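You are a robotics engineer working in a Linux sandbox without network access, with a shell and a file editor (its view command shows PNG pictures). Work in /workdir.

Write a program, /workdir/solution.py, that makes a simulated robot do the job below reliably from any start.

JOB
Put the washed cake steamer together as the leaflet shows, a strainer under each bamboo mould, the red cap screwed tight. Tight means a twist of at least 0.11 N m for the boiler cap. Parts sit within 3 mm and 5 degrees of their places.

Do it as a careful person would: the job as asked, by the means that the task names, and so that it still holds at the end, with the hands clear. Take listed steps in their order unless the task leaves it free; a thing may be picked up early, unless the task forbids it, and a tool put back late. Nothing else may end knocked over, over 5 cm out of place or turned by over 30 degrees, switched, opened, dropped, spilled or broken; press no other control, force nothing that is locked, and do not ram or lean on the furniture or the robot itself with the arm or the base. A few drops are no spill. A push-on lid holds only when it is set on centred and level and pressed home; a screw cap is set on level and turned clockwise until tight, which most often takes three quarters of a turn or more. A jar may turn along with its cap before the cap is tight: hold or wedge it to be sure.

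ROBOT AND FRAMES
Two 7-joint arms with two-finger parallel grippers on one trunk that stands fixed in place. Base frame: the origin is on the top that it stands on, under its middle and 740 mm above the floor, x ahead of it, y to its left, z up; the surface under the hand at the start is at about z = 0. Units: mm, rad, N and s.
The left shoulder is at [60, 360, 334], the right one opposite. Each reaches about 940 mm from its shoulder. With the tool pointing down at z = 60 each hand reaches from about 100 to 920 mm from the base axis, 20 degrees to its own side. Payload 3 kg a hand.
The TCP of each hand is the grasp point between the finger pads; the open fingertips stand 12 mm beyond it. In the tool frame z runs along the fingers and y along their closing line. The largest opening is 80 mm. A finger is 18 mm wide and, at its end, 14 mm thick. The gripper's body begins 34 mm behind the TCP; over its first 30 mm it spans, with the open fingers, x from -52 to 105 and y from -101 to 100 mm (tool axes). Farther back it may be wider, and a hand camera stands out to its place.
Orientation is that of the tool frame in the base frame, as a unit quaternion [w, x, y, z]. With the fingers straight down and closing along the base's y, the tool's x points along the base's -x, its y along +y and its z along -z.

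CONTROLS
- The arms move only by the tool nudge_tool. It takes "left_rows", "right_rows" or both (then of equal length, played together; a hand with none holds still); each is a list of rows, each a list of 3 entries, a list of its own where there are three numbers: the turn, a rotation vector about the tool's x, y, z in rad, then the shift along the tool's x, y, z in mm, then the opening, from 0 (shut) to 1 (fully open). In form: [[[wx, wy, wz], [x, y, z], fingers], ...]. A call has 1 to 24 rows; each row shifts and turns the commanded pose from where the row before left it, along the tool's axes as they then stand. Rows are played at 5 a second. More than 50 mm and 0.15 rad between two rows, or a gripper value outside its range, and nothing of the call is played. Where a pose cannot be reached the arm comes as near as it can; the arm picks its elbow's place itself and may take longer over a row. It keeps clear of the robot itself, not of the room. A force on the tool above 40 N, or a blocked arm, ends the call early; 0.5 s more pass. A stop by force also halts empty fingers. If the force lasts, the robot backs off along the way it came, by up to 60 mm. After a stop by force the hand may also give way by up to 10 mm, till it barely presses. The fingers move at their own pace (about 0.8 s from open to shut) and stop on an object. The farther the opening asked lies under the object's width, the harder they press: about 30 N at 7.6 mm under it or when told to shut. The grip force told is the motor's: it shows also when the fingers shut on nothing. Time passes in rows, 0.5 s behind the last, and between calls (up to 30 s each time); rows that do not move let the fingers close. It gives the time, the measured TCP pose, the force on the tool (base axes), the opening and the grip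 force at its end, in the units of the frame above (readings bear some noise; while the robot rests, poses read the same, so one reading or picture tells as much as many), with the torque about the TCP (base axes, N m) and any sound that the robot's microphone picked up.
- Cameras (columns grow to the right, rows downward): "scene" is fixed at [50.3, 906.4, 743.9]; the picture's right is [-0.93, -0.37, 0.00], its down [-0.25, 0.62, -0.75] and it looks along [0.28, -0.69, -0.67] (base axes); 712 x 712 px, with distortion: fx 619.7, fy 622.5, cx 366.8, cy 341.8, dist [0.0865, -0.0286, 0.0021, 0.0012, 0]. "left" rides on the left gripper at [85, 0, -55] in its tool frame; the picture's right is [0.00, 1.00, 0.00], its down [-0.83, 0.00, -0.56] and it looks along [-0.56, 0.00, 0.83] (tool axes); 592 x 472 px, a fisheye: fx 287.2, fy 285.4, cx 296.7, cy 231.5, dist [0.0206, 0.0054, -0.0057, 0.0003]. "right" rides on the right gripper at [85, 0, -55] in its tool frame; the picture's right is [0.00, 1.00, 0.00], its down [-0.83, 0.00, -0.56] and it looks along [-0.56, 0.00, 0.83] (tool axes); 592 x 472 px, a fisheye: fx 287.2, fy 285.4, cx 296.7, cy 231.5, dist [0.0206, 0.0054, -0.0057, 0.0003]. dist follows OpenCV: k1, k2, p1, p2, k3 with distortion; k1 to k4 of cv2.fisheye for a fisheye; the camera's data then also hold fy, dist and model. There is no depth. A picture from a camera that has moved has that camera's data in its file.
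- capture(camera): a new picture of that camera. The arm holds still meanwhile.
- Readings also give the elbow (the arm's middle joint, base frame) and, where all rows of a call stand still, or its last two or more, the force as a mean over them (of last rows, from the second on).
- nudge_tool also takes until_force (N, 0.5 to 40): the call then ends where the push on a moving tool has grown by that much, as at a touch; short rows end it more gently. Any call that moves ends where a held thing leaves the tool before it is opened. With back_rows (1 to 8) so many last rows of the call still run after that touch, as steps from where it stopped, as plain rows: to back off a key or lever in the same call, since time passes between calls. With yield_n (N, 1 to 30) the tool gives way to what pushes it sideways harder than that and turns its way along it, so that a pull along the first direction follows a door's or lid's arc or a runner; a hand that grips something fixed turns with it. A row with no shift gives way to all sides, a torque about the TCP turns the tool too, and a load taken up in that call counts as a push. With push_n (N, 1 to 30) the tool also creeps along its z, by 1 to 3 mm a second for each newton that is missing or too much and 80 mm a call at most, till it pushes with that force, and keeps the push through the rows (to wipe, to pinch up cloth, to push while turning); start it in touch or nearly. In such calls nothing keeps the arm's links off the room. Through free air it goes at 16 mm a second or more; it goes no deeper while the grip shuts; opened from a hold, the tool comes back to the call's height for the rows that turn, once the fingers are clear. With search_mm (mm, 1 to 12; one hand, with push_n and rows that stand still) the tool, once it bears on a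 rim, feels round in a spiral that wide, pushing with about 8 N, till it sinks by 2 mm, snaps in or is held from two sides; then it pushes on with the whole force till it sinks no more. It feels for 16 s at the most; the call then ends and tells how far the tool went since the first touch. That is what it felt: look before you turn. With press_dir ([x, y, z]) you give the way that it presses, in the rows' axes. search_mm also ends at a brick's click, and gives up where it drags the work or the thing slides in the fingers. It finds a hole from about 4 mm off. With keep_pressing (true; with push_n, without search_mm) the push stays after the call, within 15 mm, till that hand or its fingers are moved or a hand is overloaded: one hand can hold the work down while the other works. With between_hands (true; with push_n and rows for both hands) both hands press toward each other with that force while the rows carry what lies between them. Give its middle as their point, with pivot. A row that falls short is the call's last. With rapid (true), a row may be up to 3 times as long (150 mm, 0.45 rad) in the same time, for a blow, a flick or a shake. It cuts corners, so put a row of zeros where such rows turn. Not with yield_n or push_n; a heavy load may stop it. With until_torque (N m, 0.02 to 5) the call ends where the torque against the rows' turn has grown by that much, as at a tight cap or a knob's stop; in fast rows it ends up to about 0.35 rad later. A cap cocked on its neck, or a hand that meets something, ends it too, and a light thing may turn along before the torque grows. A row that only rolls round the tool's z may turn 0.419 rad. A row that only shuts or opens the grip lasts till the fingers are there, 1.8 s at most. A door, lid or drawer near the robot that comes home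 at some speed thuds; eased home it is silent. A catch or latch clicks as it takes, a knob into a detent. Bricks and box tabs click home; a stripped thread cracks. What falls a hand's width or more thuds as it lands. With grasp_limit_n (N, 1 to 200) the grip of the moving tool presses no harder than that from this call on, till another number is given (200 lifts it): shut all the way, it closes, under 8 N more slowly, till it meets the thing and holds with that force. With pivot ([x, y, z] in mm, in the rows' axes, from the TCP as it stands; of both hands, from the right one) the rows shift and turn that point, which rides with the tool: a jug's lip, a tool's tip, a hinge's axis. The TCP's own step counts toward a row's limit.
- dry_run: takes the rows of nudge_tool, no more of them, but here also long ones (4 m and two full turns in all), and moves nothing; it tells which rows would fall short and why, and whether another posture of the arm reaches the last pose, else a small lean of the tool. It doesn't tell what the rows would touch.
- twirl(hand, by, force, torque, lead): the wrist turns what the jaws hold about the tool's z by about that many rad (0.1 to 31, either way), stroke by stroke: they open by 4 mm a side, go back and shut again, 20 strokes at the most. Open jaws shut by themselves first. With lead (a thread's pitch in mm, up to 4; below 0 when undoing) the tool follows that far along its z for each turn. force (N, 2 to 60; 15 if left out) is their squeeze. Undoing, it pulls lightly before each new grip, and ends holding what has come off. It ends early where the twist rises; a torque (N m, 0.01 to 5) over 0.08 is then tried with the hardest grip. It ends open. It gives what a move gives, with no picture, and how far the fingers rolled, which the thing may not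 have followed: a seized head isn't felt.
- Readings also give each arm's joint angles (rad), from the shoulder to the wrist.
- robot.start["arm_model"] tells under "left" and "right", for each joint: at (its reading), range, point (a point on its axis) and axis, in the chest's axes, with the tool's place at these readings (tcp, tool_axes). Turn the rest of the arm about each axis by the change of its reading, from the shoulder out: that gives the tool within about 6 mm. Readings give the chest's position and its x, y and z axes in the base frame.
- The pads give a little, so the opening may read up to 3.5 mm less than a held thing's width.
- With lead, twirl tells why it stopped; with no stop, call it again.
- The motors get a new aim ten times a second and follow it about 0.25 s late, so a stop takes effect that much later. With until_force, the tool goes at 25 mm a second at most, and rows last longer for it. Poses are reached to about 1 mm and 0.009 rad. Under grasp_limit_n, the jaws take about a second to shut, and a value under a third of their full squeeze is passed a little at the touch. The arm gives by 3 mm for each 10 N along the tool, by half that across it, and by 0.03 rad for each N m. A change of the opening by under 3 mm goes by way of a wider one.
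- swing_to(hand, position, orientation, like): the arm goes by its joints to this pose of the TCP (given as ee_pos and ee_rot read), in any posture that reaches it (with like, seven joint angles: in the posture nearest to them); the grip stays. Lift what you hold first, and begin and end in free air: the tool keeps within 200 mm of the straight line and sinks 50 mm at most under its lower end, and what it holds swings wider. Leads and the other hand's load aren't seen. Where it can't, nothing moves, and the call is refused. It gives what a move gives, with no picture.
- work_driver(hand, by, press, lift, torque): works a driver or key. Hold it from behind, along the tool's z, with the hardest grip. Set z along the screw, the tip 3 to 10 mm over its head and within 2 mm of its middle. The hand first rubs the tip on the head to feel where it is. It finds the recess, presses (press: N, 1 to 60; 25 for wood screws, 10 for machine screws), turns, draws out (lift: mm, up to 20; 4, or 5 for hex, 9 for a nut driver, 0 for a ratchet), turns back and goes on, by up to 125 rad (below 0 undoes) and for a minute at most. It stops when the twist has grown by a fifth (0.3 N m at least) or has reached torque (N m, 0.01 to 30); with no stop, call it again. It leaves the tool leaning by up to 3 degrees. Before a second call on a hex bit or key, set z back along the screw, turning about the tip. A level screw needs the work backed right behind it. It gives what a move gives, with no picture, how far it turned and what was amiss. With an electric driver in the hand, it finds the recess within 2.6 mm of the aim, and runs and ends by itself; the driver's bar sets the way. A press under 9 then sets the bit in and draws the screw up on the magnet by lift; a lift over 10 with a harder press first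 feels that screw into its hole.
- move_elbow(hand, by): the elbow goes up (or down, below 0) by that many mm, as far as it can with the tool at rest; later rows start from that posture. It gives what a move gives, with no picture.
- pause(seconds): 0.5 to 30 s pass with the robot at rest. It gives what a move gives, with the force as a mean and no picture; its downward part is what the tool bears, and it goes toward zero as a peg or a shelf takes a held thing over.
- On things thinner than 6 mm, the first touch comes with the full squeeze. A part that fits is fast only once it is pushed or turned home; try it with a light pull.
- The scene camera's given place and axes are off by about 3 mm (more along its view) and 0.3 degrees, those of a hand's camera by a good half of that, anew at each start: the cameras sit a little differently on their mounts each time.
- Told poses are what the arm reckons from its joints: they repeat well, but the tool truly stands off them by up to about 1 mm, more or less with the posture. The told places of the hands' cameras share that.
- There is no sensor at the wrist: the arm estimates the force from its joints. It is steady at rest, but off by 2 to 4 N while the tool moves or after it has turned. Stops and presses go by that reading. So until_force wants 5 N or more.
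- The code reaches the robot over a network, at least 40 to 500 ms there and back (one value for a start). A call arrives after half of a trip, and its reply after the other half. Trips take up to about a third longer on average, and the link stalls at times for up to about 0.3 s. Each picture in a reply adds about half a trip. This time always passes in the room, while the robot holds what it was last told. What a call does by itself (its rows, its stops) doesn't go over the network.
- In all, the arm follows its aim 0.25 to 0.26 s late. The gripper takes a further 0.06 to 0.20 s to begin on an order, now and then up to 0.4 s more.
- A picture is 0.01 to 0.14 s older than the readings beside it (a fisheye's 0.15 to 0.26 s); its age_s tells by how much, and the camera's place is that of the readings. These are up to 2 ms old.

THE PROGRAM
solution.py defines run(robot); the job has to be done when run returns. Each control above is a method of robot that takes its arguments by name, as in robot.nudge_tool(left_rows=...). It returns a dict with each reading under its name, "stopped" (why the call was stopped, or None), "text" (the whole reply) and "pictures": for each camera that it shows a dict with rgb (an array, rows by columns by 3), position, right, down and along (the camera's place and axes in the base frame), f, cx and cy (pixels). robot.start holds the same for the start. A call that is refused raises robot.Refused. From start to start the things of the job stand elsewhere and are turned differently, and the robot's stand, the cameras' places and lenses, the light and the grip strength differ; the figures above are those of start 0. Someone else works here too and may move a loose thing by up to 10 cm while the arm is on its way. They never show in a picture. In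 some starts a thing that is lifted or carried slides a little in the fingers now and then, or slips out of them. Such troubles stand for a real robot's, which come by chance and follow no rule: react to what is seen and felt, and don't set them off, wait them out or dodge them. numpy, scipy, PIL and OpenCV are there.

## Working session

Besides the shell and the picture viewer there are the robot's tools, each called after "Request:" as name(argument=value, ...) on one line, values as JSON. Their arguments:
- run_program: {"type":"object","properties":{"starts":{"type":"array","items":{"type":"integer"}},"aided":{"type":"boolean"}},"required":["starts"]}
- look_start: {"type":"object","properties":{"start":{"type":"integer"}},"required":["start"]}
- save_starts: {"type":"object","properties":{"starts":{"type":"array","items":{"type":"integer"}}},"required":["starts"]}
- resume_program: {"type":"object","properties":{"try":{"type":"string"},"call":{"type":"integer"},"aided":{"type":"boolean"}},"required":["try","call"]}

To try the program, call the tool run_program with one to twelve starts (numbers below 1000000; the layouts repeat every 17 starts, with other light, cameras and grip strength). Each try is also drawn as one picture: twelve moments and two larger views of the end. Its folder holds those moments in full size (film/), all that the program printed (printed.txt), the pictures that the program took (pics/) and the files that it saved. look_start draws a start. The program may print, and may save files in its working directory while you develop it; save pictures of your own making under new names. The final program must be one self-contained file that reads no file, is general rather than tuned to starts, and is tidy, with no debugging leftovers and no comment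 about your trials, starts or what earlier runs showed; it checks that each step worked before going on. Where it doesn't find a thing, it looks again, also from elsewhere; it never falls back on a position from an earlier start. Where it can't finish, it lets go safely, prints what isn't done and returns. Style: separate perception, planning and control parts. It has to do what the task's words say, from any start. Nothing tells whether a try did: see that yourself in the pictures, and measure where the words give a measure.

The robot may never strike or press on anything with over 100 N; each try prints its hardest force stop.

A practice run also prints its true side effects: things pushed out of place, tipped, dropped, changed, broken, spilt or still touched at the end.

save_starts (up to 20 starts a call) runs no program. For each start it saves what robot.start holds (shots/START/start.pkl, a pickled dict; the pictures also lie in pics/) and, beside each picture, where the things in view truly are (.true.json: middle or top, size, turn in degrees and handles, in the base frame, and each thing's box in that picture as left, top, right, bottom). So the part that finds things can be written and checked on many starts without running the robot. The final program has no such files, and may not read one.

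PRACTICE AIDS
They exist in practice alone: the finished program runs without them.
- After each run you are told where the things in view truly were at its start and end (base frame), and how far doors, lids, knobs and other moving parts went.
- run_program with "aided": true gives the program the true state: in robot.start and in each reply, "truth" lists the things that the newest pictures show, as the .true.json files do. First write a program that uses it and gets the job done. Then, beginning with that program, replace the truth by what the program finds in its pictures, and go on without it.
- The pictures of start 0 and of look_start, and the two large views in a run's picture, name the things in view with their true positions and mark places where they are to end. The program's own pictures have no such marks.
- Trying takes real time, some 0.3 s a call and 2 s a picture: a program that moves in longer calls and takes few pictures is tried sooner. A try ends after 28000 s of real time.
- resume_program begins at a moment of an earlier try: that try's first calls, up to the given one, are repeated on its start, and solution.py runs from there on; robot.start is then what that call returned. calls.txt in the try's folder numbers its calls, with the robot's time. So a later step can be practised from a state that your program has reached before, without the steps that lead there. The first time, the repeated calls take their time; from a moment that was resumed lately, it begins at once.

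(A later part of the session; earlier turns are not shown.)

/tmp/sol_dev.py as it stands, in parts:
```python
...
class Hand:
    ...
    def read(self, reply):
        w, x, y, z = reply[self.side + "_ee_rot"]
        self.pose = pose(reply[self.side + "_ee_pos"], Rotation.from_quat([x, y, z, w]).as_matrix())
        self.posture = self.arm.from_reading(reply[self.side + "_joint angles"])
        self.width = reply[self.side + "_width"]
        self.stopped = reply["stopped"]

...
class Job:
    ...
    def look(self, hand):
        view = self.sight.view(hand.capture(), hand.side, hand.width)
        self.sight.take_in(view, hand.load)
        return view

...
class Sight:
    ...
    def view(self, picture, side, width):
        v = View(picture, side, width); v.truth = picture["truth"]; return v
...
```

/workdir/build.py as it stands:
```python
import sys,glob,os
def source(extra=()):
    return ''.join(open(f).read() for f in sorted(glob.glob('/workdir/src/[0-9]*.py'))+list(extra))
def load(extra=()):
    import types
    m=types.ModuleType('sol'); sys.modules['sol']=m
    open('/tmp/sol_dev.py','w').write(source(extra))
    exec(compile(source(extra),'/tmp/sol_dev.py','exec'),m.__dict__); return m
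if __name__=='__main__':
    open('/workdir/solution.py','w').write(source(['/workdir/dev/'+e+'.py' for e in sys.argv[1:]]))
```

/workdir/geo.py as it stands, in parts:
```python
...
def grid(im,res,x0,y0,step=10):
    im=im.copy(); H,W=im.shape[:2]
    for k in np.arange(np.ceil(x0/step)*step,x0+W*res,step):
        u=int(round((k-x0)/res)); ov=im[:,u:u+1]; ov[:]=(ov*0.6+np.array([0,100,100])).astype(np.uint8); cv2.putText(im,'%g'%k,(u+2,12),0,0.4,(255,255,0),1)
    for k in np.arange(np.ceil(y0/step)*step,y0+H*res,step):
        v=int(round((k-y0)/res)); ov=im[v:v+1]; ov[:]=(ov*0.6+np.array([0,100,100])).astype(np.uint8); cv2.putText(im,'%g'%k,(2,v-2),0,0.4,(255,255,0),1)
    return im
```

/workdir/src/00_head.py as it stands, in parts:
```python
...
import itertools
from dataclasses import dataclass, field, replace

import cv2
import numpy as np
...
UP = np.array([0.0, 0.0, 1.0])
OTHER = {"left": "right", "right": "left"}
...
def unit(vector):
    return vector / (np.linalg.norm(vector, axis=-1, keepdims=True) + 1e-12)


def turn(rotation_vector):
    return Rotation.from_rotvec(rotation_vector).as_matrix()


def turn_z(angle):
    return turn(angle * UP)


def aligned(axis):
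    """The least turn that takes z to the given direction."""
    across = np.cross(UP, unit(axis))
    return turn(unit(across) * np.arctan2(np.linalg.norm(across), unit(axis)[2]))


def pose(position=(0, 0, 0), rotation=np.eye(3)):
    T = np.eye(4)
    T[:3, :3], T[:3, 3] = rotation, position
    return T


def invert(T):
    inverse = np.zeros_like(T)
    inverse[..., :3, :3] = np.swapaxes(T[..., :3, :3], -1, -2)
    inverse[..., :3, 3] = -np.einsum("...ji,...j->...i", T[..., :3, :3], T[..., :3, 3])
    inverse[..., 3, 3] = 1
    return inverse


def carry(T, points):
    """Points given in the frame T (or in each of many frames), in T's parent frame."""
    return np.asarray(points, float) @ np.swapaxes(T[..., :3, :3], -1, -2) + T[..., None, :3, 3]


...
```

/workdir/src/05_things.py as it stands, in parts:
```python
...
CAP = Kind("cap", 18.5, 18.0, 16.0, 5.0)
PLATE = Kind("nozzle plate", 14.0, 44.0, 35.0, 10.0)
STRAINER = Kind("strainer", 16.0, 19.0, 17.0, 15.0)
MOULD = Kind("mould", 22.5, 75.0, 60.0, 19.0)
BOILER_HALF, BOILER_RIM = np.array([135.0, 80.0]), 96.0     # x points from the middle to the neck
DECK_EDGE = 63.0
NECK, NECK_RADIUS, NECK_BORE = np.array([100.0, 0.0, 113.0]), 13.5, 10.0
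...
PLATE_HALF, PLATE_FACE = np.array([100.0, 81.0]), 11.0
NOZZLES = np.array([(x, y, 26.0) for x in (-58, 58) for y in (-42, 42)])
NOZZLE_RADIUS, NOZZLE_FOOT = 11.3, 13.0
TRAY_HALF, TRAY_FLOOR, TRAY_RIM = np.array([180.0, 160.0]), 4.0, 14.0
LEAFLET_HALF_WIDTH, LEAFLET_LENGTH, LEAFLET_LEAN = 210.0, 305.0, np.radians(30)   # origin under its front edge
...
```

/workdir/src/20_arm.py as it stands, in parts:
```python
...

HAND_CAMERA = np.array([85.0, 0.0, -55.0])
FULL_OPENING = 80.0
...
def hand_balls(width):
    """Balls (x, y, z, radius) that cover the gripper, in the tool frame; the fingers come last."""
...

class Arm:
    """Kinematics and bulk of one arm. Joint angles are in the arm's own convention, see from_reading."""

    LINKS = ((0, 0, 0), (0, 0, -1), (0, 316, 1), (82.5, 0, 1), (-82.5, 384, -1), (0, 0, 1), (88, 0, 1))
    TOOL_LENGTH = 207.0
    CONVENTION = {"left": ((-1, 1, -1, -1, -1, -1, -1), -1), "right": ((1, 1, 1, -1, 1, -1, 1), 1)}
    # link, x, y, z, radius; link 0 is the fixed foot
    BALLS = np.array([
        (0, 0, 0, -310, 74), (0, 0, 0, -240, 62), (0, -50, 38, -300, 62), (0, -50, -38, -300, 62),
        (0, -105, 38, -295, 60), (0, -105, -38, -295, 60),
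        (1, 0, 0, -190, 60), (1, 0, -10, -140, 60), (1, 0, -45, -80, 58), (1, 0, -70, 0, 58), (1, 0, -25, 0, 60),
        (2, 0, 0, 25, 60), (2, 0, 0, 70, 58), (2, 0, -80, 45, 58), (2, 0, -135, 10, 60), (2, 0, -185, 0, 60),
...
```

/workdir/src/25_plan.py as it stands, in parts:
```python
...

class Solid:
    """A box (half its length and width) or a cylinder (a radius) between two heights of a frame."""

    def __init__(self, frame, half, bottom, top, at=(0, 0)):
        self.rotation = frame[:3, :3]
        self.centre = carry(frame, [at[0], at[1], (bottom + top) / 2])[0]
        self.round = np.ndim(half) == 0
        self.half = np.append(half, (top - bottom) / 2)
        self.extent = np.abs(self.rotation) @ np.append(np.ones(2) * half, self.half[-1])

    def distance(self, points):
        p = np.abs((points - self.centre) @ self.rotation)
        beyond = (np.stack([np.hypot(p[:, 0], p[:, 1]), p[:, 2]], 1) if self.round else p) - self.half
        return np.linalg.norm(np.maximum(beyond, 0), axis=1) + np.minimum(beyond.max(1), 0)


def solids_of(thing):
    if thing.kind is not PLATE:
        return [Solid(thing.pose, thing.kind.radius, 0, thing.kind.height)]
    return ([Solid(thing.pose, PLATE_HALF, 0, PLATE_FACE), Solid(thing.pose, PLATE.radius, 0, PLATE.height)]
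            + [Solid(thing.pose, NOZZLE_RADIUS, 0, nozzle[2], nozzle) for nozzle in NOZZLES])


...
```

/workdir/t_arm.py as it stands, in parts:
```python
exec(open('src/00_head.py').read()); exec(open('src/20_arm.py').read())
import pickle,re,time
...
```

View /workdir/my/a4.png

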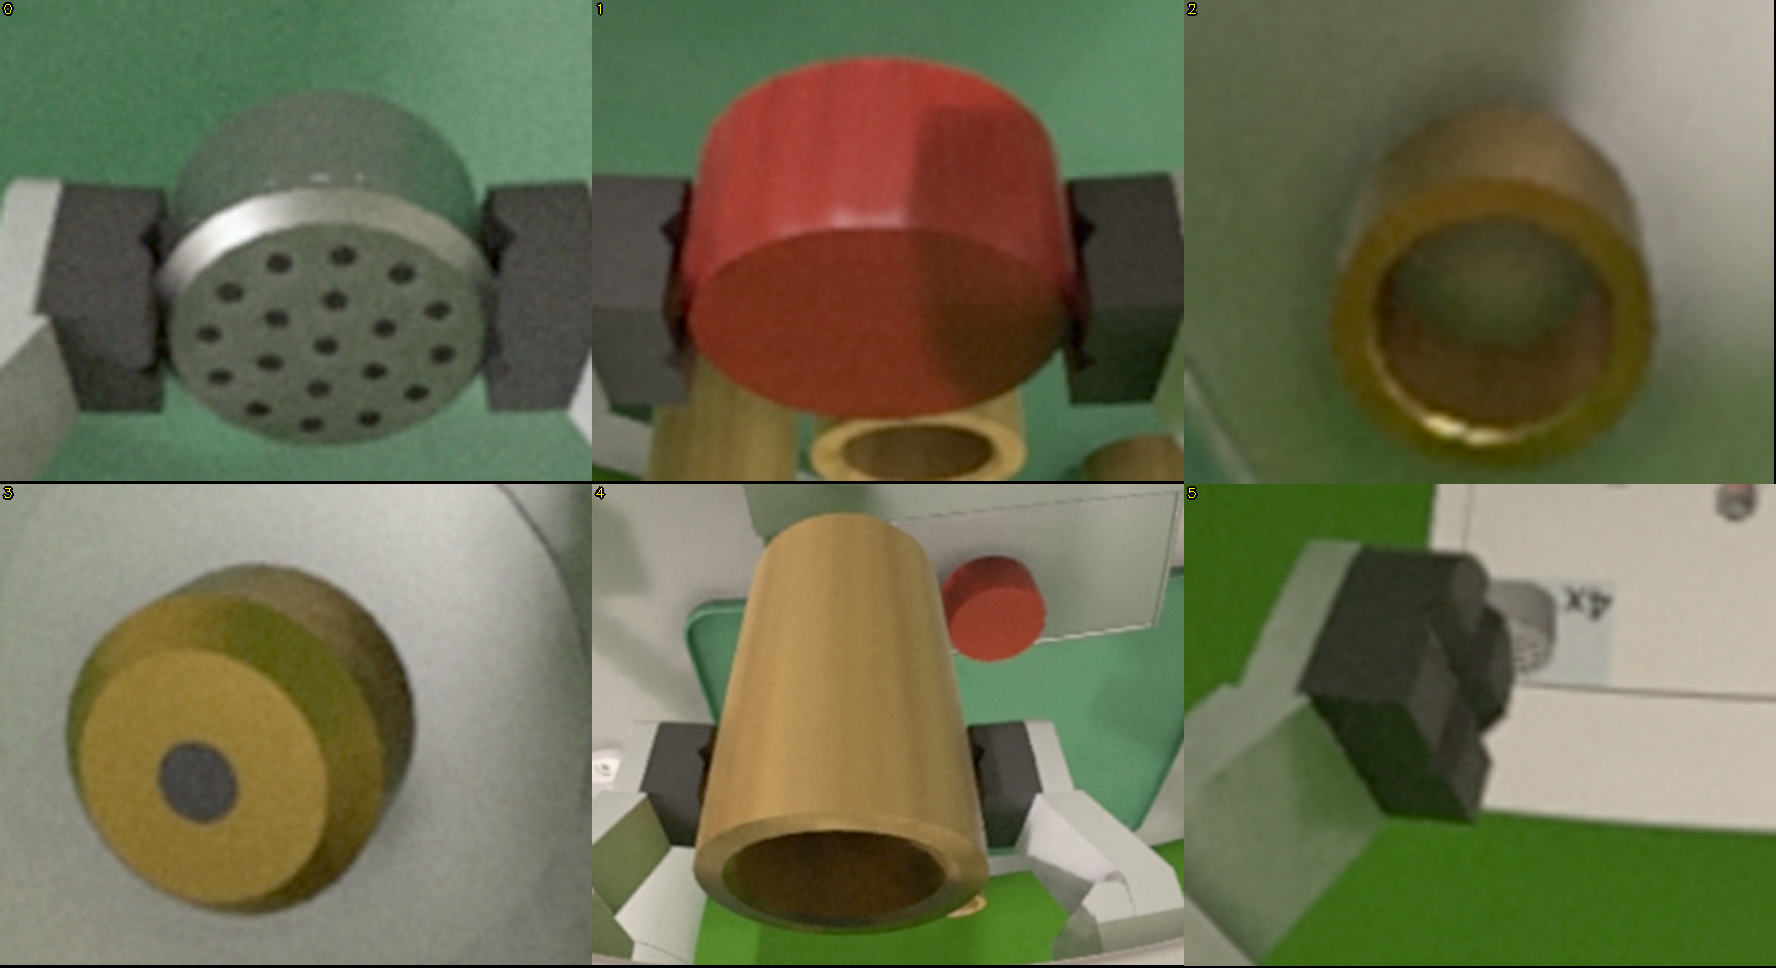

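```bash
cd /workdir && python3 - <<'E'
import re
# move Solid into geometry, the hand's shape and the solids of things into the things part
p=open('src/25_plan.py').read(); a=open('src/20_arm.py').read(); h=open('src/00_head.py').read(); t=open('src/05_things.py').read()
i=p.index('class Solid:'); j=p.index('def solids_of'); solid=p[i:j]; p=p[:i]+p[j:]
h=h.rstrip('\n')+'\n\n\n'+solid
h=h.replace('from dataclasses import dataclass, field, replace\n','from dataclasses import dataclass, field, replace\nfrom functools import cached_property\n')
i=a.index('HAND_CAMERA ='); j=a.index('class Arm:'); hand=a[i:j]; a=a[:i]+'\n'+a[j:]
a=a.replace('=\n\n\nclass Arm','=\n\nclass Arm')
t=t.rstrip('\n')+'\n\n\n'+hand
open('src/25_plan.py','w').write(p); open('src/20_arm.py','w').write(a); open('src/00_head.py','w').write(h); open('src/05_things.py','w').write(t)
E
cat > src/10_view.py <<'E'
# ======================================================================================
# Perception: pictures
# ======================================================================================

EDGE, SPOT, RED, TAN = range(4)     # what a point of a shape looks like in a picture


def band(value, low, high, softness=0.16):
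    return np.clip(np.minimum(value - low, high - value) / softness + 0.5, 0, 1)


def sample(image, pixels, interpolation=cv2.INTER_LINEAR):
    """An image's values at a table of pixel positions."""
    return cv2.remap(image, np.ascontiguousarray(pixels, np.float32), None, interpolation, borderMode=cv2.BORDER_REPLICATE)


class View:
    """A picture with its camera model. A hand camera's view also knows its tool's pose and the fingers' width."""

    def __init__(self, picture, tool=None, width=None, camera_error=np.zeros(3)):
        self.tool, self.width = tool, width
        self.position = np.array(picture["position"], float) + (0 if tool is None else tool[:3, :3] @ camera_error)
        u, _, v = np.linalg.svd(np.array([picture["right"], picture["down"], picture["along"]], float))
        self.axes = u @ v
        self.focal = np.array([picture["f"], picture.get("fy", picture["f"])], float)
        self.middle = np.array([picture["cx"], picture["cy"]], float)
        self.dist, self.fisheye = list(picture["dist"]), picture["model"] == "fisheye"
        self.rgb = cv2.GaussianBlur(picture["rgb"].astype(np.float32), (0, 0), 0.7)
        self.logs = np.log(self.rgb + 12)

    def project(self, points):
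        x, y, z = np.moveaxis((points - self.position) @ self.axes.T, -1, 0)
        if self.fisheye:
            r = np.hypot(x, y) + 1e-9
            angle = np.minimum(np.arctan2(r, z), 1.5)
            scale = angle * np.polyval(self.dist[::-1] + [1], angle * angle) / r
            return np.stack([x * scale, y * scale], -1) * self.focal + self.middle
        x, y = (np.clip(v / np.maximum(z, 1), -1, 1) for v in (x, y))
        (k1, k2, p1, p2, k3), rr = self.dist, x * x + y * y
        scale = np.polyval([k3, k2, k1, 1], rr) + 2 * (p1 * y + p2 * x)
        return np.stack([x * scale + p2 * rr, y * scale + p1 * rr], -1) * self.focal + self.middle

    def normals(self, points, tangents):
        """The picture's directions across edges."""
        return unit(self.project(points + 0.2 * tangents) - self.project(points - 0.2 * tangents))[..., ::-1] * [1, -1]

    @cached_property
    def edges(self):
        """Per pixel the squared colour slope, and its share by direction as the cosine and sine of twice the angle."""
        gx, gy = (cv2.Scharr(self.logs, cv2.CV_32F, dx, 1 - dx, scale=1 / 32) for dx in (1, 0))
        return np.dstack([(gx * gx + gy * gy).sum(2), (gx * gx - gy * gy).sum(2), (2 * gx * gy).sum(2)])

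    @cached_property
    def directions(self):
        """The edges' directions, of like strength for faint and for stark ones."""
        edges = cv2.GaussianBlur(self.edges, (0, 0), 0.7)
        return edges[..., 1:] / (edges[..., :1] + 4 * np.median(edges[..., 0]) + 3e-4)

    @cached_property
    def spots(self):
        grey = self.logs.mean(2)
        return cv2.GaussianBlur(grey, (0, 0), 2.8) - cv2.GaussianBlur(grey, (0, 0), 0.9)

    @cached_property
    def tints(self):
        """How well each pixel passes for a dark spot, for the cap's red, for bamboo or brass and for the walls' green."""
        warm, yellow = self.logs[..., 0] - self.logs[..., 1], self.logs[..., 1] - self.logs[..., 2]
        return np.dstack([self.spots / (np.abs(self.spots) + 0.04), band(warm - 0.6 * yellow, 0.42, 9),
                          band(warm, -0.12, 0.62) * band(yellow - 0.4 * warm, 0.24, 9),
                          band(warm, -9, -0.2) * band(yellow + 0.5 * warm, 0.35, 9)]).astype(np.float32)

    @cached_property
    def open_pixels(self):
        """The pixels that show the room, and not the gripper or the lens's dark surround."""
        rows, columns = np.indices(self.rgb.shape[:2])
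        mask = np.zeros(rows.shape, np.uint8)
        mask[3:-3, 3:-3] = 1
        if self.tool is not None:
            mask[np.hypot(columns - self.middle[0], rows - self.middle[1]) > 1.06 * self.focal[0]] = 0
            around = ring(1, 0, 12)[:, :3]
            for *centre, radius in hand_balls(self.width):
                if centre[0] < 20 and centre[2] > -50:
                    rim = carry(self.tool, centre + radius * around @ aligned(centre - HAND_CAMERA).T)
                    cv2.fillConvexPoly(mask, np.int32(np.round(self.project(rim))), 0)
            mask[np.maximum.accumulate((mask == 0) & (rows > self.middle[1] + 0.52 * self.focal[1]))] = 0
        return mask

    def sees(self, points, hiders=()):
        """Whether the points are in the picture and none of the solids stands before them."""
        pixels = np.round(self.project(points)).astype(int)
        height, width = self.open_pixels.shape
        seen = self.open_pixels[np.clip(pixels[:, 1], 0, height - 1), np.clip(pixels[:, 0], 0, width - 1)] > 0
        for solid in hiders:
            seen &= ~solid.blocks(points, self.position)
        return seen

    def agreement(self, pixels, normals, looks):
        """How well a table of pixel positions, one column per point of a shape, shows these points: -1 to 1."""
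        field, tints = sample(self.directions, pixels), sample(self.tints, pixels)
        edges = field[..., 0] * (normals[:, 0] ** 2 - normals[:, 1] ** 2) + field[..., 1] * 2 * normals[:, 0] * normals[:, 1]
        return np.choose(looks, [edges, tints[..., 0], tints[..., 1], tints[..., 2]])

    def nearest_marks(self, pixels, normals, looks, reach):
        """For each edge or spot the way along its normal to the likeliest one in the picture, and that one's weight."""
        steps = np.arange(-reach - 1, reach + 1.01, 0.5)
        across = pixels[:, None] + steps[:, None] * normals[:, None]
        edges = sample(self.edges, across, cv2.INTER_CUBIC)
        facing = edges[..., 1] * (normals[:, :1] ** 2 - normals[:, 1:] ** 2) + edges[..., 2] * 2 * normals[:, :1] * normals[:, 1:]
        profile = np.where(looks[:, None] == EDGE, np.sqrt(np.maximum(facing, 0)) / 0.03,
                           sample(self.spots, across, cv2.INTER_CUBIC) / 0.04)
        before, here, after = profile[:, :-2], profile[:, 1:-1], profile[:, 2:]
        offsets = steps[1:-1] + 0.25 * (after - before) / np.maximum(2 * here - before - after, 1e-6)
        strength = np.where((here > before) & (here >= after) & (here > 0), here ** 2 / (1 + here ** 2), 0)
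        weights = strength / (1 + (2 * offsets / reach) ** 2) ** 2
        best = np.arange(len(pixels)), weights.argmax(1)
        return np.where(weights[best] > 0, offsets[best], 0), weights[best]


E
cat > src/12_shapes.py <<'E'
# ======================================================================================
# Perception: shapes. Each gives, for an eye in the thing's frame, rows of a point, its tangent and its look.
# ======================================================================================

def marks(points, tangents=(1, 0, 0), look=EDGE):
    points = np.reshape(points, (-1, 3))
    return np.column_stack([points, np.broadcast_to(tangents, points.shape), np.full(len(points), look)])


def ring(radius, z, count=32, look=EDGE):
    angles = np.arange(count) * 2 * np.pi / count
    c, s = np.cos(angles), np.sin(angles)
    return marks(np.column_stack([radius * c, radius * s, np.full(count, z)]), np.column_stack([-s, c, 0 * c]), look)


def line(start, end, spacing):
    start, end = np.array(start, float), np.array(end, float)
    count = int(np.linalg.norm(end - start) / spacing) + 1
    return marks(start + (np.arange(count)[:, None] + 0.5) / count * (end - start), unit(end - start))


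def rectangle(half, z, spacing):
    corners = [(half[0] * a, half[1] * b, z) for a, b in ((1, 1), (-1, 1), (-1, -1), (1, -1), (1, 1))]
    return np.vstack([line(a, b, spacing) for a, b in zip(corners, corners[1:])])


def near_side(rows, eye):
    return rows[((eye[:2] - rows[:, :2]) * unit(rows[:, :2])).sum(1) > 0.1 * np.linalg.norm(eye[:2])]


def drum(eye, radius, low, high, count=32):
    """The edges of a cylinder."""
    parts = [ring(radius, z, count) if facing else near_side(ring(radius, z, count), eye)
             for z, facing in ((low, eye[2] < low), (high, eye[2] > high))]
    if np.hypot(*eye[:2]) > max(1.3 * radius, 0.25 * abs(eye[2] - high)):
        for side in (-1, 1):
            angle = np.arctan2(eye[1], eye[0]) + side * np.arccos(radius / np.hypot(*eye[:2]))
            x, y = radius * np.cos(angle), radius * np.sin(angle)
            parts.append(line((x, y, low), (x, y, high), 4))
    return np.vstack(parts)


def placed(shape, eye, at):
    """A shape that stands at some point of a larger one."""
    return shape(eye - at) + np.append(at, np.zeros(4))


def cap_shape(eye):
    top = eye[2] > CAP.height / 2
    return np.vstack([drum(eye, CAP.radius, 0, CAP.height), ring(12 if top else 16.5, CAP.height * top, 16, RED),
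                      near_side(ring(CAP.radius, CAP.height / 2, 16, RED), eye)])


def mould_shape(eye):
    end = MOULD.height * (eye[2] > MOULD.height / 2)
    parts = [drum(eye, MOULD.radius, 0, MOULD.height)]
    parts += [near_side(ring(MOULD.radius, z, 12, TAN), eye) for z in (10, 28, 47, 65)]
    if abs(eye[2] - MOULD.height / 2) > MOULD.height / 2 + 0.15 * np.hypot(*eye[:2]):
        parts += [ring(17.5, end), ring(20, end, 16, TAN)]
    return np.vstack(parts)


def strainer_shape(eye):
    parts = [drum(eye, STRAINER.radius, 0, STRAINER.height - 1)]
    if eye[2] > STRAINER.height + 0.2 * np.hypot(*eye[:2]):
        holes = np.vstack([ring(radius, STRAINER.height, count) for radius, count in ((0, 1), (5.6, 6), (10.6, 12))])
        parts += [marks(holes[:, :3], tangent, SPOT) for tangent in (unit(eye * [1, 1, 0]), unit(np.cross(UP, eye)))]
    return np.vstack(parts)


def nozzle_shape(eye):
    top = NOZZLES[0, 2]
    return np.vstack([ring(2.8, top, 12), ring(9, top, 20), drum(eye, NOZZLE_RADIUS, NOZZLE_FOOT, top - 4, 20),
                      ring(6, top, 6, TAN), ring(25, NOZZLE_FOOT, 16)])


def plate_shape(eye):
    return np.vstack([rectangle(PLATE_HALF, PLATE_FACE, 10), ring(PLATE.radius, PLATE.height - 2, 20)]
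                     + [placed(nozzle_shape, eye, nozzle * [1, 1, 0]) for nozzle in NOZZLES])


def neck_shape(eye):
    return np.vstack([drum(eye, NECK_RADIUS, BOILER_RIM, NECK[2]), ring(NECK_BORE, NECK[2]),
                      ring((NECK_RADIUS + NECK_BORE) / 2, NECK[2], 12, TAN)])


def boiler_shape(eye):
    return np.vstack([rectangle(BOILER_HALF, BOILER_RIM, 7),
                      line((DECK_EDGE, -BOILER_HALF[1], BOILER_RIM), (DECK_EDGE, BOILER_HALF[1], BOILER_RIM), 7)])


def tray_shape(eye):
    return rectangle(TRAY_HALF, TRAY_RIM, 10)


def leaflet_shape(eye):
    sheet = rectangle((LEAFLET_LENGTH / 2, LEAFLET_HALF_WIDTH), 0, 10)
    frame = pose(rotation=turn([0, LEAFLET_LEAN - np.pi / 2, 0])) @ pose([LEAFLET_LENGTH / 2, 0, 0])
    return marks(carry(frame, sheet[:, :3]), sheet[:, 3:6] @ frame[:3, :3].T)


SHAPES = {CAP: cap_shape, PLATE: plate_shape, STRAINER: strainer_shape, MOULD: mould_shape}


E
cat > src/14_fit.py <<'E'
# ======================================================================================
# Perception: fitting shapes to pictures
# ======================================================================================

@dataclass
class Match:
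    pose: np.ndarray
    edges: float = 0.0      # how well the pictures show its edges, 0 to 1
    colours: float = 0.0    # and its spots and colours
    in_view: float = 0.0    # the share of it that the best view could show

    @property
    def score(self):
        return (self.edges + self.colours) * min(1.0, 0.6 + self.in_view)


def jolted(start, frame, steps):
    """The pose after each of some small shifts and turns along a frame's axes."""
    jolts = np.tile(np.eye(4), (len(steps), 1, 1))
    jolts[:, :3, :3], jolts[:, :3, 3] = turn(steps[:, 3:]), steps[:, :3]
    return frame @ jolts @ invert(frame) @ start


class Outline:
    """What one view could show of a shape at about some pose."""

    def __init__(self, view, shape, at, hiders):
        rows = shape(carry(invert(at), view.position)[0])
        seen = view.sees(carry(at, rows[:, :3]), hiders)
        self.view, self.in_view = view, seen.mean()
        self.points, self.looks = rows[seen, :3], rows[seen, 6].astype(int)
        self.normals = view.normals(carry(at, self.points), rows[seen, 3:6] @ at[:3, :3].T)

    def pixels(self, poses):
        return self.view.project(carry(poses, self.points))

    def agreement(self, poses):
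        return self.view.agreement(self.pixels(poses), self.normals, self.looks)


def outlines(views, shape, at, hiders):
    return [outline for outline in (Outline(view, shape, at, hiders) for view in views) if len(outline.looks) > 5]


def search(views, shape, start, spread, frame, hiders, tries):
    """The jolt of a pose, up to twice the spread, at which the pictures agree best with a shape."""
    rng, seen = np.random.default_rng(0), outlines(views, shape, start, hiders)
    steps = np.vstack([np.zeros(6), rng.uniform(-2, 2, (tries, 6)) * spread])
    for scatter in (0.3, 0.12, 0.05) if seen else ():
        poses = jolted(start, frame, steps)
        score = np.hstack([outline.agreement(poses) for outline in seen]).mean(1)
        best = steps[np.argsort(0.01 * ((steps / spread) ** 2).sum(1) - score)[:8]]
        steps = np.vstack([best, np.repeat(best, 25, 0) + rng.normal(0, scatter, (200, 6)) * spread])
    return steps[0]


def refine(views, shape, start, spread, frame, hiders, step):
    """Moves a shape from that jolt on till its edges and spots lie on those in the pictures."""
    units = np.array([1, 1, 1, 0.01, 0.01, 0.01]) * 0.05
    for reach in (4, 3, 2.5, 2, 1.5, 1.5):
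        poses = jolted(start, frame, step + np.vstack([np.zeros(6), np.diag(units)]))
        normal, pull = np.diag(spread ** -2.0), -step / spread ** 2
        for outline in outlines(views, shape, poses[0], hiders):
            pixels = outline.pixels(poses)
            offsets, weights = outline.view.nearest_marks(pixels[0], outline.normals, outline.looks, reach)
            slopes = ((pixels[1:] - pixels[0]) * outline.normals).sum(2) / units[:, None]
            weighted = slopes * weights * np.choose(outline.looks, [1, 4, 0, 0])
            normal, pull = normal + weighted @ slopes.T, pull + weighted @ offsets
        step = step + np.linalg.solve(normal, pull)
    return jolted(start, frame, step[None])[0]


def judge(views, shape, at, hiders=()):
    seen = outlines(views, shape, at, hiders)
    if not seen:
        return Match(at)
    agreement = np.hstack([outline.agreement(at[None])[0] for outline in seen])
    is_edge = np.hstack([outline.looks for outline in seen]) == EDGE
    edges, colours = (agreement[part].sum() / (part.sum() + 2) for part in (is_edge, ~is_edge))
    return Match(at, edges, colours, max(outline.in_view for outline in seen))


def fit(views, shape, starts, spread, hiders=(), frame=None, tries=600):
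    """The best match near any of some poses. spread: how far it may lie off along and about the axes of the frame."""
    spread, matches = np.array(spread, float), []
    for start in starts:
        axes = pose(start[:3, 3]) if frame is None else frame
        step = search(views, shape, start, spread, axes, hiders, tries)
        matches.append(judge(views, shape, refine(views, shape, start, spread, axes, hiders, step), hiders))
    return max(matches, key=lambda match: match.score)


E
python3 - <<'E'
h=open('/workdir/src/00_head.py').read()
h=h.rstrip('\n')+'''

    def blocks(self, points, eye):
        """Whether it stands between the points and the eye."""
        ways, to_centre = unit(eye - points), self.centre - points
        along, size = (to_centre * ways).sum(1), np.linalg.norm(self.extent)
        near = np.flatnonzero(np.linalg.norm(to_centre - np.maximum(along, 0)[:, None] * ways, axis=1) < size)
        reach = np.clip(along[near, None] + size * np.linspace(-1, 1, 25), 4, np.linalg.norm(eye - points[near], axis=1)[:, None])
        probes = points[near, None] + reach[..., None] * ways[near, None]
        blocked = np.zeros(len(points), bool)
        blocked[near] = (self.distance(probes.reshape(-1, 3)).reshape(reach.shape) < 0.5).any(1)
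        return blocked


'''
open('/workdir/src/00_head.py','w').write(h)
E
cat > pdata.py <<'E'
"""Logged pictures with truth, for offline perception work."""
import build,logs,glob,pickle,numpy as np,cv2,time,sys
S=build.load(); globals().update({k:v for k,v in S.__dict__.items() if not k.startswith('__')})
np.set_printoptions(precision=2,suppress=True,linewidth=200)
KINDS={"boiler cap":CAP,"nozzle plate":PLATE,"steam strainer":STRAINER,"bamboo mould":MOULD}
RUNS=[r[5:] for r in sorted(glob.glob('runs/01[23]*')) if '47' not in r]
def tool_of(r,side):
    w,x,y,z=r[side+'_ee_rot']; return pose(r[side+'_ee_pos'],Rotation.from_quat([x,y,z,w]).as_matrix())
def view_of(p,err=None):
    if p['cam']=='scene': return View(p['pic'])
    return View(p['pic'],tool_of(p['reading'],p['cam']),p['reading'][p['cam']+'_width'],np.zeros(3) if err is None else err[p['cam']])
def true_pose(t,kind): return pose([t['centre'][0],t['centre'][1],(t['centre'][2]-kind.height/2+(t['foot_top_z'][0]+t['foot_top_z'][1]-kind.height)/1)/3 if False else (t['foot_top_z'][0]+t['foot_top_z'][1]-kind.height)/2],turn_z(np.radians(t['yaw'])))
def draw(view,shape,at,hiders=(),scale=3,box=None,im=None,pad=15):
    o=Outline(view,shape,at,hiders); px=o.pixels(at)
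    if box is None:
        c=px.mean(0) if len(px) else view.middle; h=max(np.abs(px-c).max()+pad if len(px) else 200,30); box=(c[0]-h,c[1]-h,2*h)
    s=300/box[2] if scale==3 else scale; n=int(box[2]*s)
    g=np.stack(np.meshgrid(np.arange(n),np.arange(n)),-1)/s+box[:2]
    im=sample((255*(view.rgb/255)**0.7).astype(np.uint8),g,cv2.INTER_CUBIC)
    for q,l in zip(px,o.looks): cv2.circle(im,tuple(np.int32((q-box[:2])*s*8)),8,[(0,255,255),(255,255,0),(0,0,255),(255,0,255)][l],-1,cv2.LINE_AA,3)
    return im
E
cat > m15.py <<'E'
from pdata import *
# average the start pictures of the hand cameras in a common ideal camera
acc=[];ref=None
files=[pickle.load(open(f,'rb')) for f in sorted(glob.glob('shots/*/start.pkl'))]+[logs.load(r)[0] for r in RUNS]
Y,Z=np.meshgrid(np.arange(-75,75,0.08),np.arange(18,-30,-0.08))
for st in files:
    for side in OTHER:
        pic=dict(st['pictures'][side]); 
        if pic['rgb'].ndim<3: pic['rgb']=cv2.imdecode(pic['rgb'],-1)
        T=tool_of(st,side); v=View(pic,T,st[side+'_width'])
        P=np.stack([0*Y+9,Y,Z],-1); acc.append(sample(np.uint8(v.rgb),v.project(carry(T,P.reshape(-1,3))).reshape(Y.shape+(2,)),cv2.INTER_CUBIC))
pickle.dump(np.median(np.array(acc)[:,::2,::2],0),open('/tmp/pad.pkl','wb'))
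m=np.array(acc)[:,:,:,1].mean(0); print(len(acc),[st[s+'_width'] for st in files[:8] for s in OTHER])
from geo import grid
im=np.dstack([np.uint8(255*(m/m.max())**0.8)]*3)
L=grid(im[:,:600],0.08,-75,-18,5); Rr=grid(im[:,::-1][:,:600].copy(),0.08,-75,-18,5)
cv2.imwrite('my/a5.png',np.hstack([L,Rr]))
E
export OMP_NUM_THREADS=1 OPENBLAS_NUM_THREADS=1; python3 m15.py
```

```text
62 [79.9, 79.9, 80.0, 80.0, 79.9, 79.9, 79.9, 79.9, 80.2, 80.2, 79.9, 79.9, 80.0, 80.0, 80.1, 80.1]
```

View /workdir/my/a5.png

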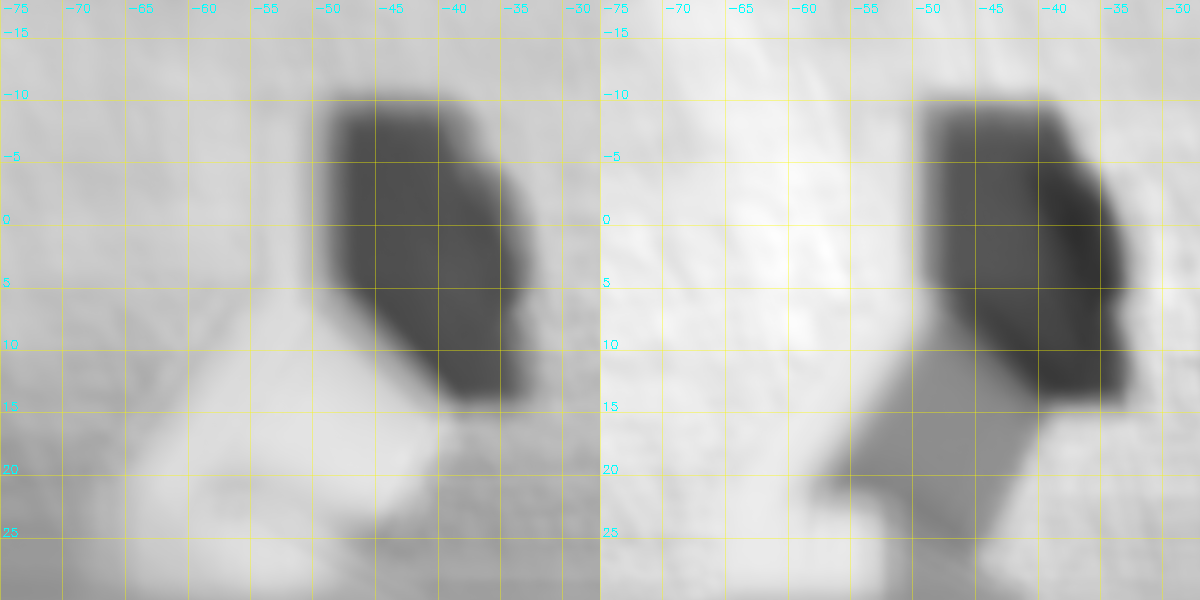

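```bash
cd /workdir && export OMP_NUM_THREADS=1 OPENBLAS_NUM_THREADS=1; cat > m16.py <<'E'
from pdata import *
def mk(out,tip,back,back2,inner):
    def shape(eye):
        segs=[]
        for s in (1,-1):
            c=[(9,41,tip),(9,out,tip),(9,out,back),(-9,out,back2),(-9,inner,back2),(-9,inner,3)]
            segs+=[line(np.array(a)*[1,s,1],np.array(b)*[1,s,1],1.0)[1:-1] for a,b in zip(c,c[1:])]
        shape.segs=segs
        return np.vstack(segs)
    return shape
par=[49,10,-5.3,-5.3,41]
if len(sys.argv)>1: par=eval(sys.argv[1])
shape=mk(*par)
files=[(str(k),pickle.load(open(f,'rb')),[]) for k,f in enumerate(sorted(glob.glob('shots/*/start.pkl')))]+[(r,)+logs.load(r) for r in RUNS]
allo=[];res=[]
for name,st,P in files:
    for side in OTHER:
        ps=[p for p in P if p['cam']==side and p['reading'][side+'_width']>79] or [dict(pic=st['pictures'][side],reading=st)]
        o=[]
        for p in ps:
            T=tool_of(p['reading'],side); v=View(p['pic'])
            m=fit([v],shape,[T],[1.5,1.5,1.5,1e-5,1e-5,1e-5],frame=T); o.append(np.append(-(invert(T)@m.pose)[:3,3],m.edges))
            r=[]
            for seg in shape.segs:
                ol=Outline(v,lambda e:seg,m.pose,()); off,w=v.nearest_marks(ol.pixels(m.pose),ol.normals,ol.looks,2); r.append((off*w).sum()/(w.sum()+1e-6))
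            res.append(r)
        o=np.array(o); allo.append(o.mean(0))
        if len(o)>1: print(name,side,len(o),o.mean(0),'sd',o.std(0))
allo=np.array(allo); print('mean',allo.mean(0),'sd',allo.std(0),'min',allo.min(0)); print('res',np.mean(res,0),np.std(res,0))
E
python3 m16.py
```

```text
012_start22 left 4 [ 2.66 -0.04 -3.33  0.84] sd [0.15 0.19 0.16 0.04]
012_start22 right 3 [ 3.31 -0.12 -3.8   0.84] sd [0.53 0.15 0.23 0.02]
012_start26 left 4 [ 0.38  0.27 -2.32  0.85] sd [0.42 0.18 0.23 0.05]
012_start26 right 4 [-0.51  1.29 -0.18  0.82] sd [0.61 0.27 0.2  0.04]
012_start33 left 4 [-0.59  0.8  -1.44  0.85] sd [0.17 0.24 0.36 0.03]
012_start33 right 3 [-0.45  0.43  1.77  0.86] sd [0.43 0.42 0.21 0.04]
013_start34 left 4 [-0.18 -0.53 -1.35  0.89] sd [0.34 0.23 0.3  0.02]
013_start34 right 3 [0.74 0.84 0.68 0.84] sd [0.6  0.54 0.22 0.03]
013_start35 left 4 [-1.55  0.04  1.66  0.81] sd [0.33 0.39 0.18 0.02]
013_start35 right 3 [ 0.11  0.69 -1.39  0.8 ] sd [0.24 0.46 0.12 0.01]
013_start36 left 4 [-0.58 -1.04 -2.22  0.86] sd [0.35 0.19 0.41 0.03]
013_start36 right 4 [ 2.    0.69 -2.2   0.83] sd [0.84 0.32 0.36 0.06]
013_start37 left 5 [0.96 1.42 2.5  0.88] sd [0.6  0.15 0.38 0.06]
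013_start37 right 2 [ 0.63 -2.23 -0.07  0.82] sd [0.41 0.16 0.   0.03]
013_start40 left 4 [-1.04 -0.38 -2.02  0.9 ] sd [0.28 0.15 0.35 0.04]
013_start40 right 3 [ 2.17  0.77 -4.37  0.76] sd [0.54 0.47 0.38 0.03]
013_start41 left 4 [ 1.05 -1.09 -1.82  0.84] sd [0.42 0.14 0.09 0.05]
013_start41 right 4 [ 1.44 -0.51 -2.84  0.84] sd [0.2  0.17 0.39 0.06]
013_start42 left 4 [0.1  1.66 0.17 0.88] sd [0.37 0.22 0.35 0.05]
013_start42 right 3 [ 0.97 -2.77  0.06  0.79] sd [0.9  0.24 0.18 0.04]
013_start44 left 4 [-0.87 -0.09 -0.54  0.84] sd [0.64 0.21 0.16 0.04]
013_start44 right 3 [ 0.99 -0.75 -2.43  0.84] sd [0.05 0.45 0.23 0.01]
013_start45 left 4 [ 0.02 -0.2  -1.47  0.85] sd [0.68 0.22 0.21 0.02]
013_start45 right 3 [ 0.6  -0.38 -0.26  0.86] sd [0.44 0.1  0.1  0.04]
013_start46 left 4 [-1.26 -0.75  2.59  0.85] sd [0.39 0.12 0.09 0.03]
013_start46 right 3 [ 1.81  0.72 -2.11  0.81] sd [0.65 0.07 0.27 0.05]
013_start48 left 5 [0.22 2.02 0.55 0.85] sd [0.25 0.18 0.09 0.03]
013_start48 right 2 [ 0.63 -0.9   0.14  0.78] sd [0.49 0.09 0.14 0.  ]
mean [ 0.37  0.05 -0.79  0.83] sd [1.34 1.1  1.64 0.04] min [-3.52 -2.77 -4.37  0.66]
res [-0.45  0.36 -0.11  0.24  0.51  0.6  -0.5   0.11 -0.31 -0.6 ] [0.82 0.47 0.12 0.55 0.47 0.88 0.56 0.2  0.49 0.55]
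```

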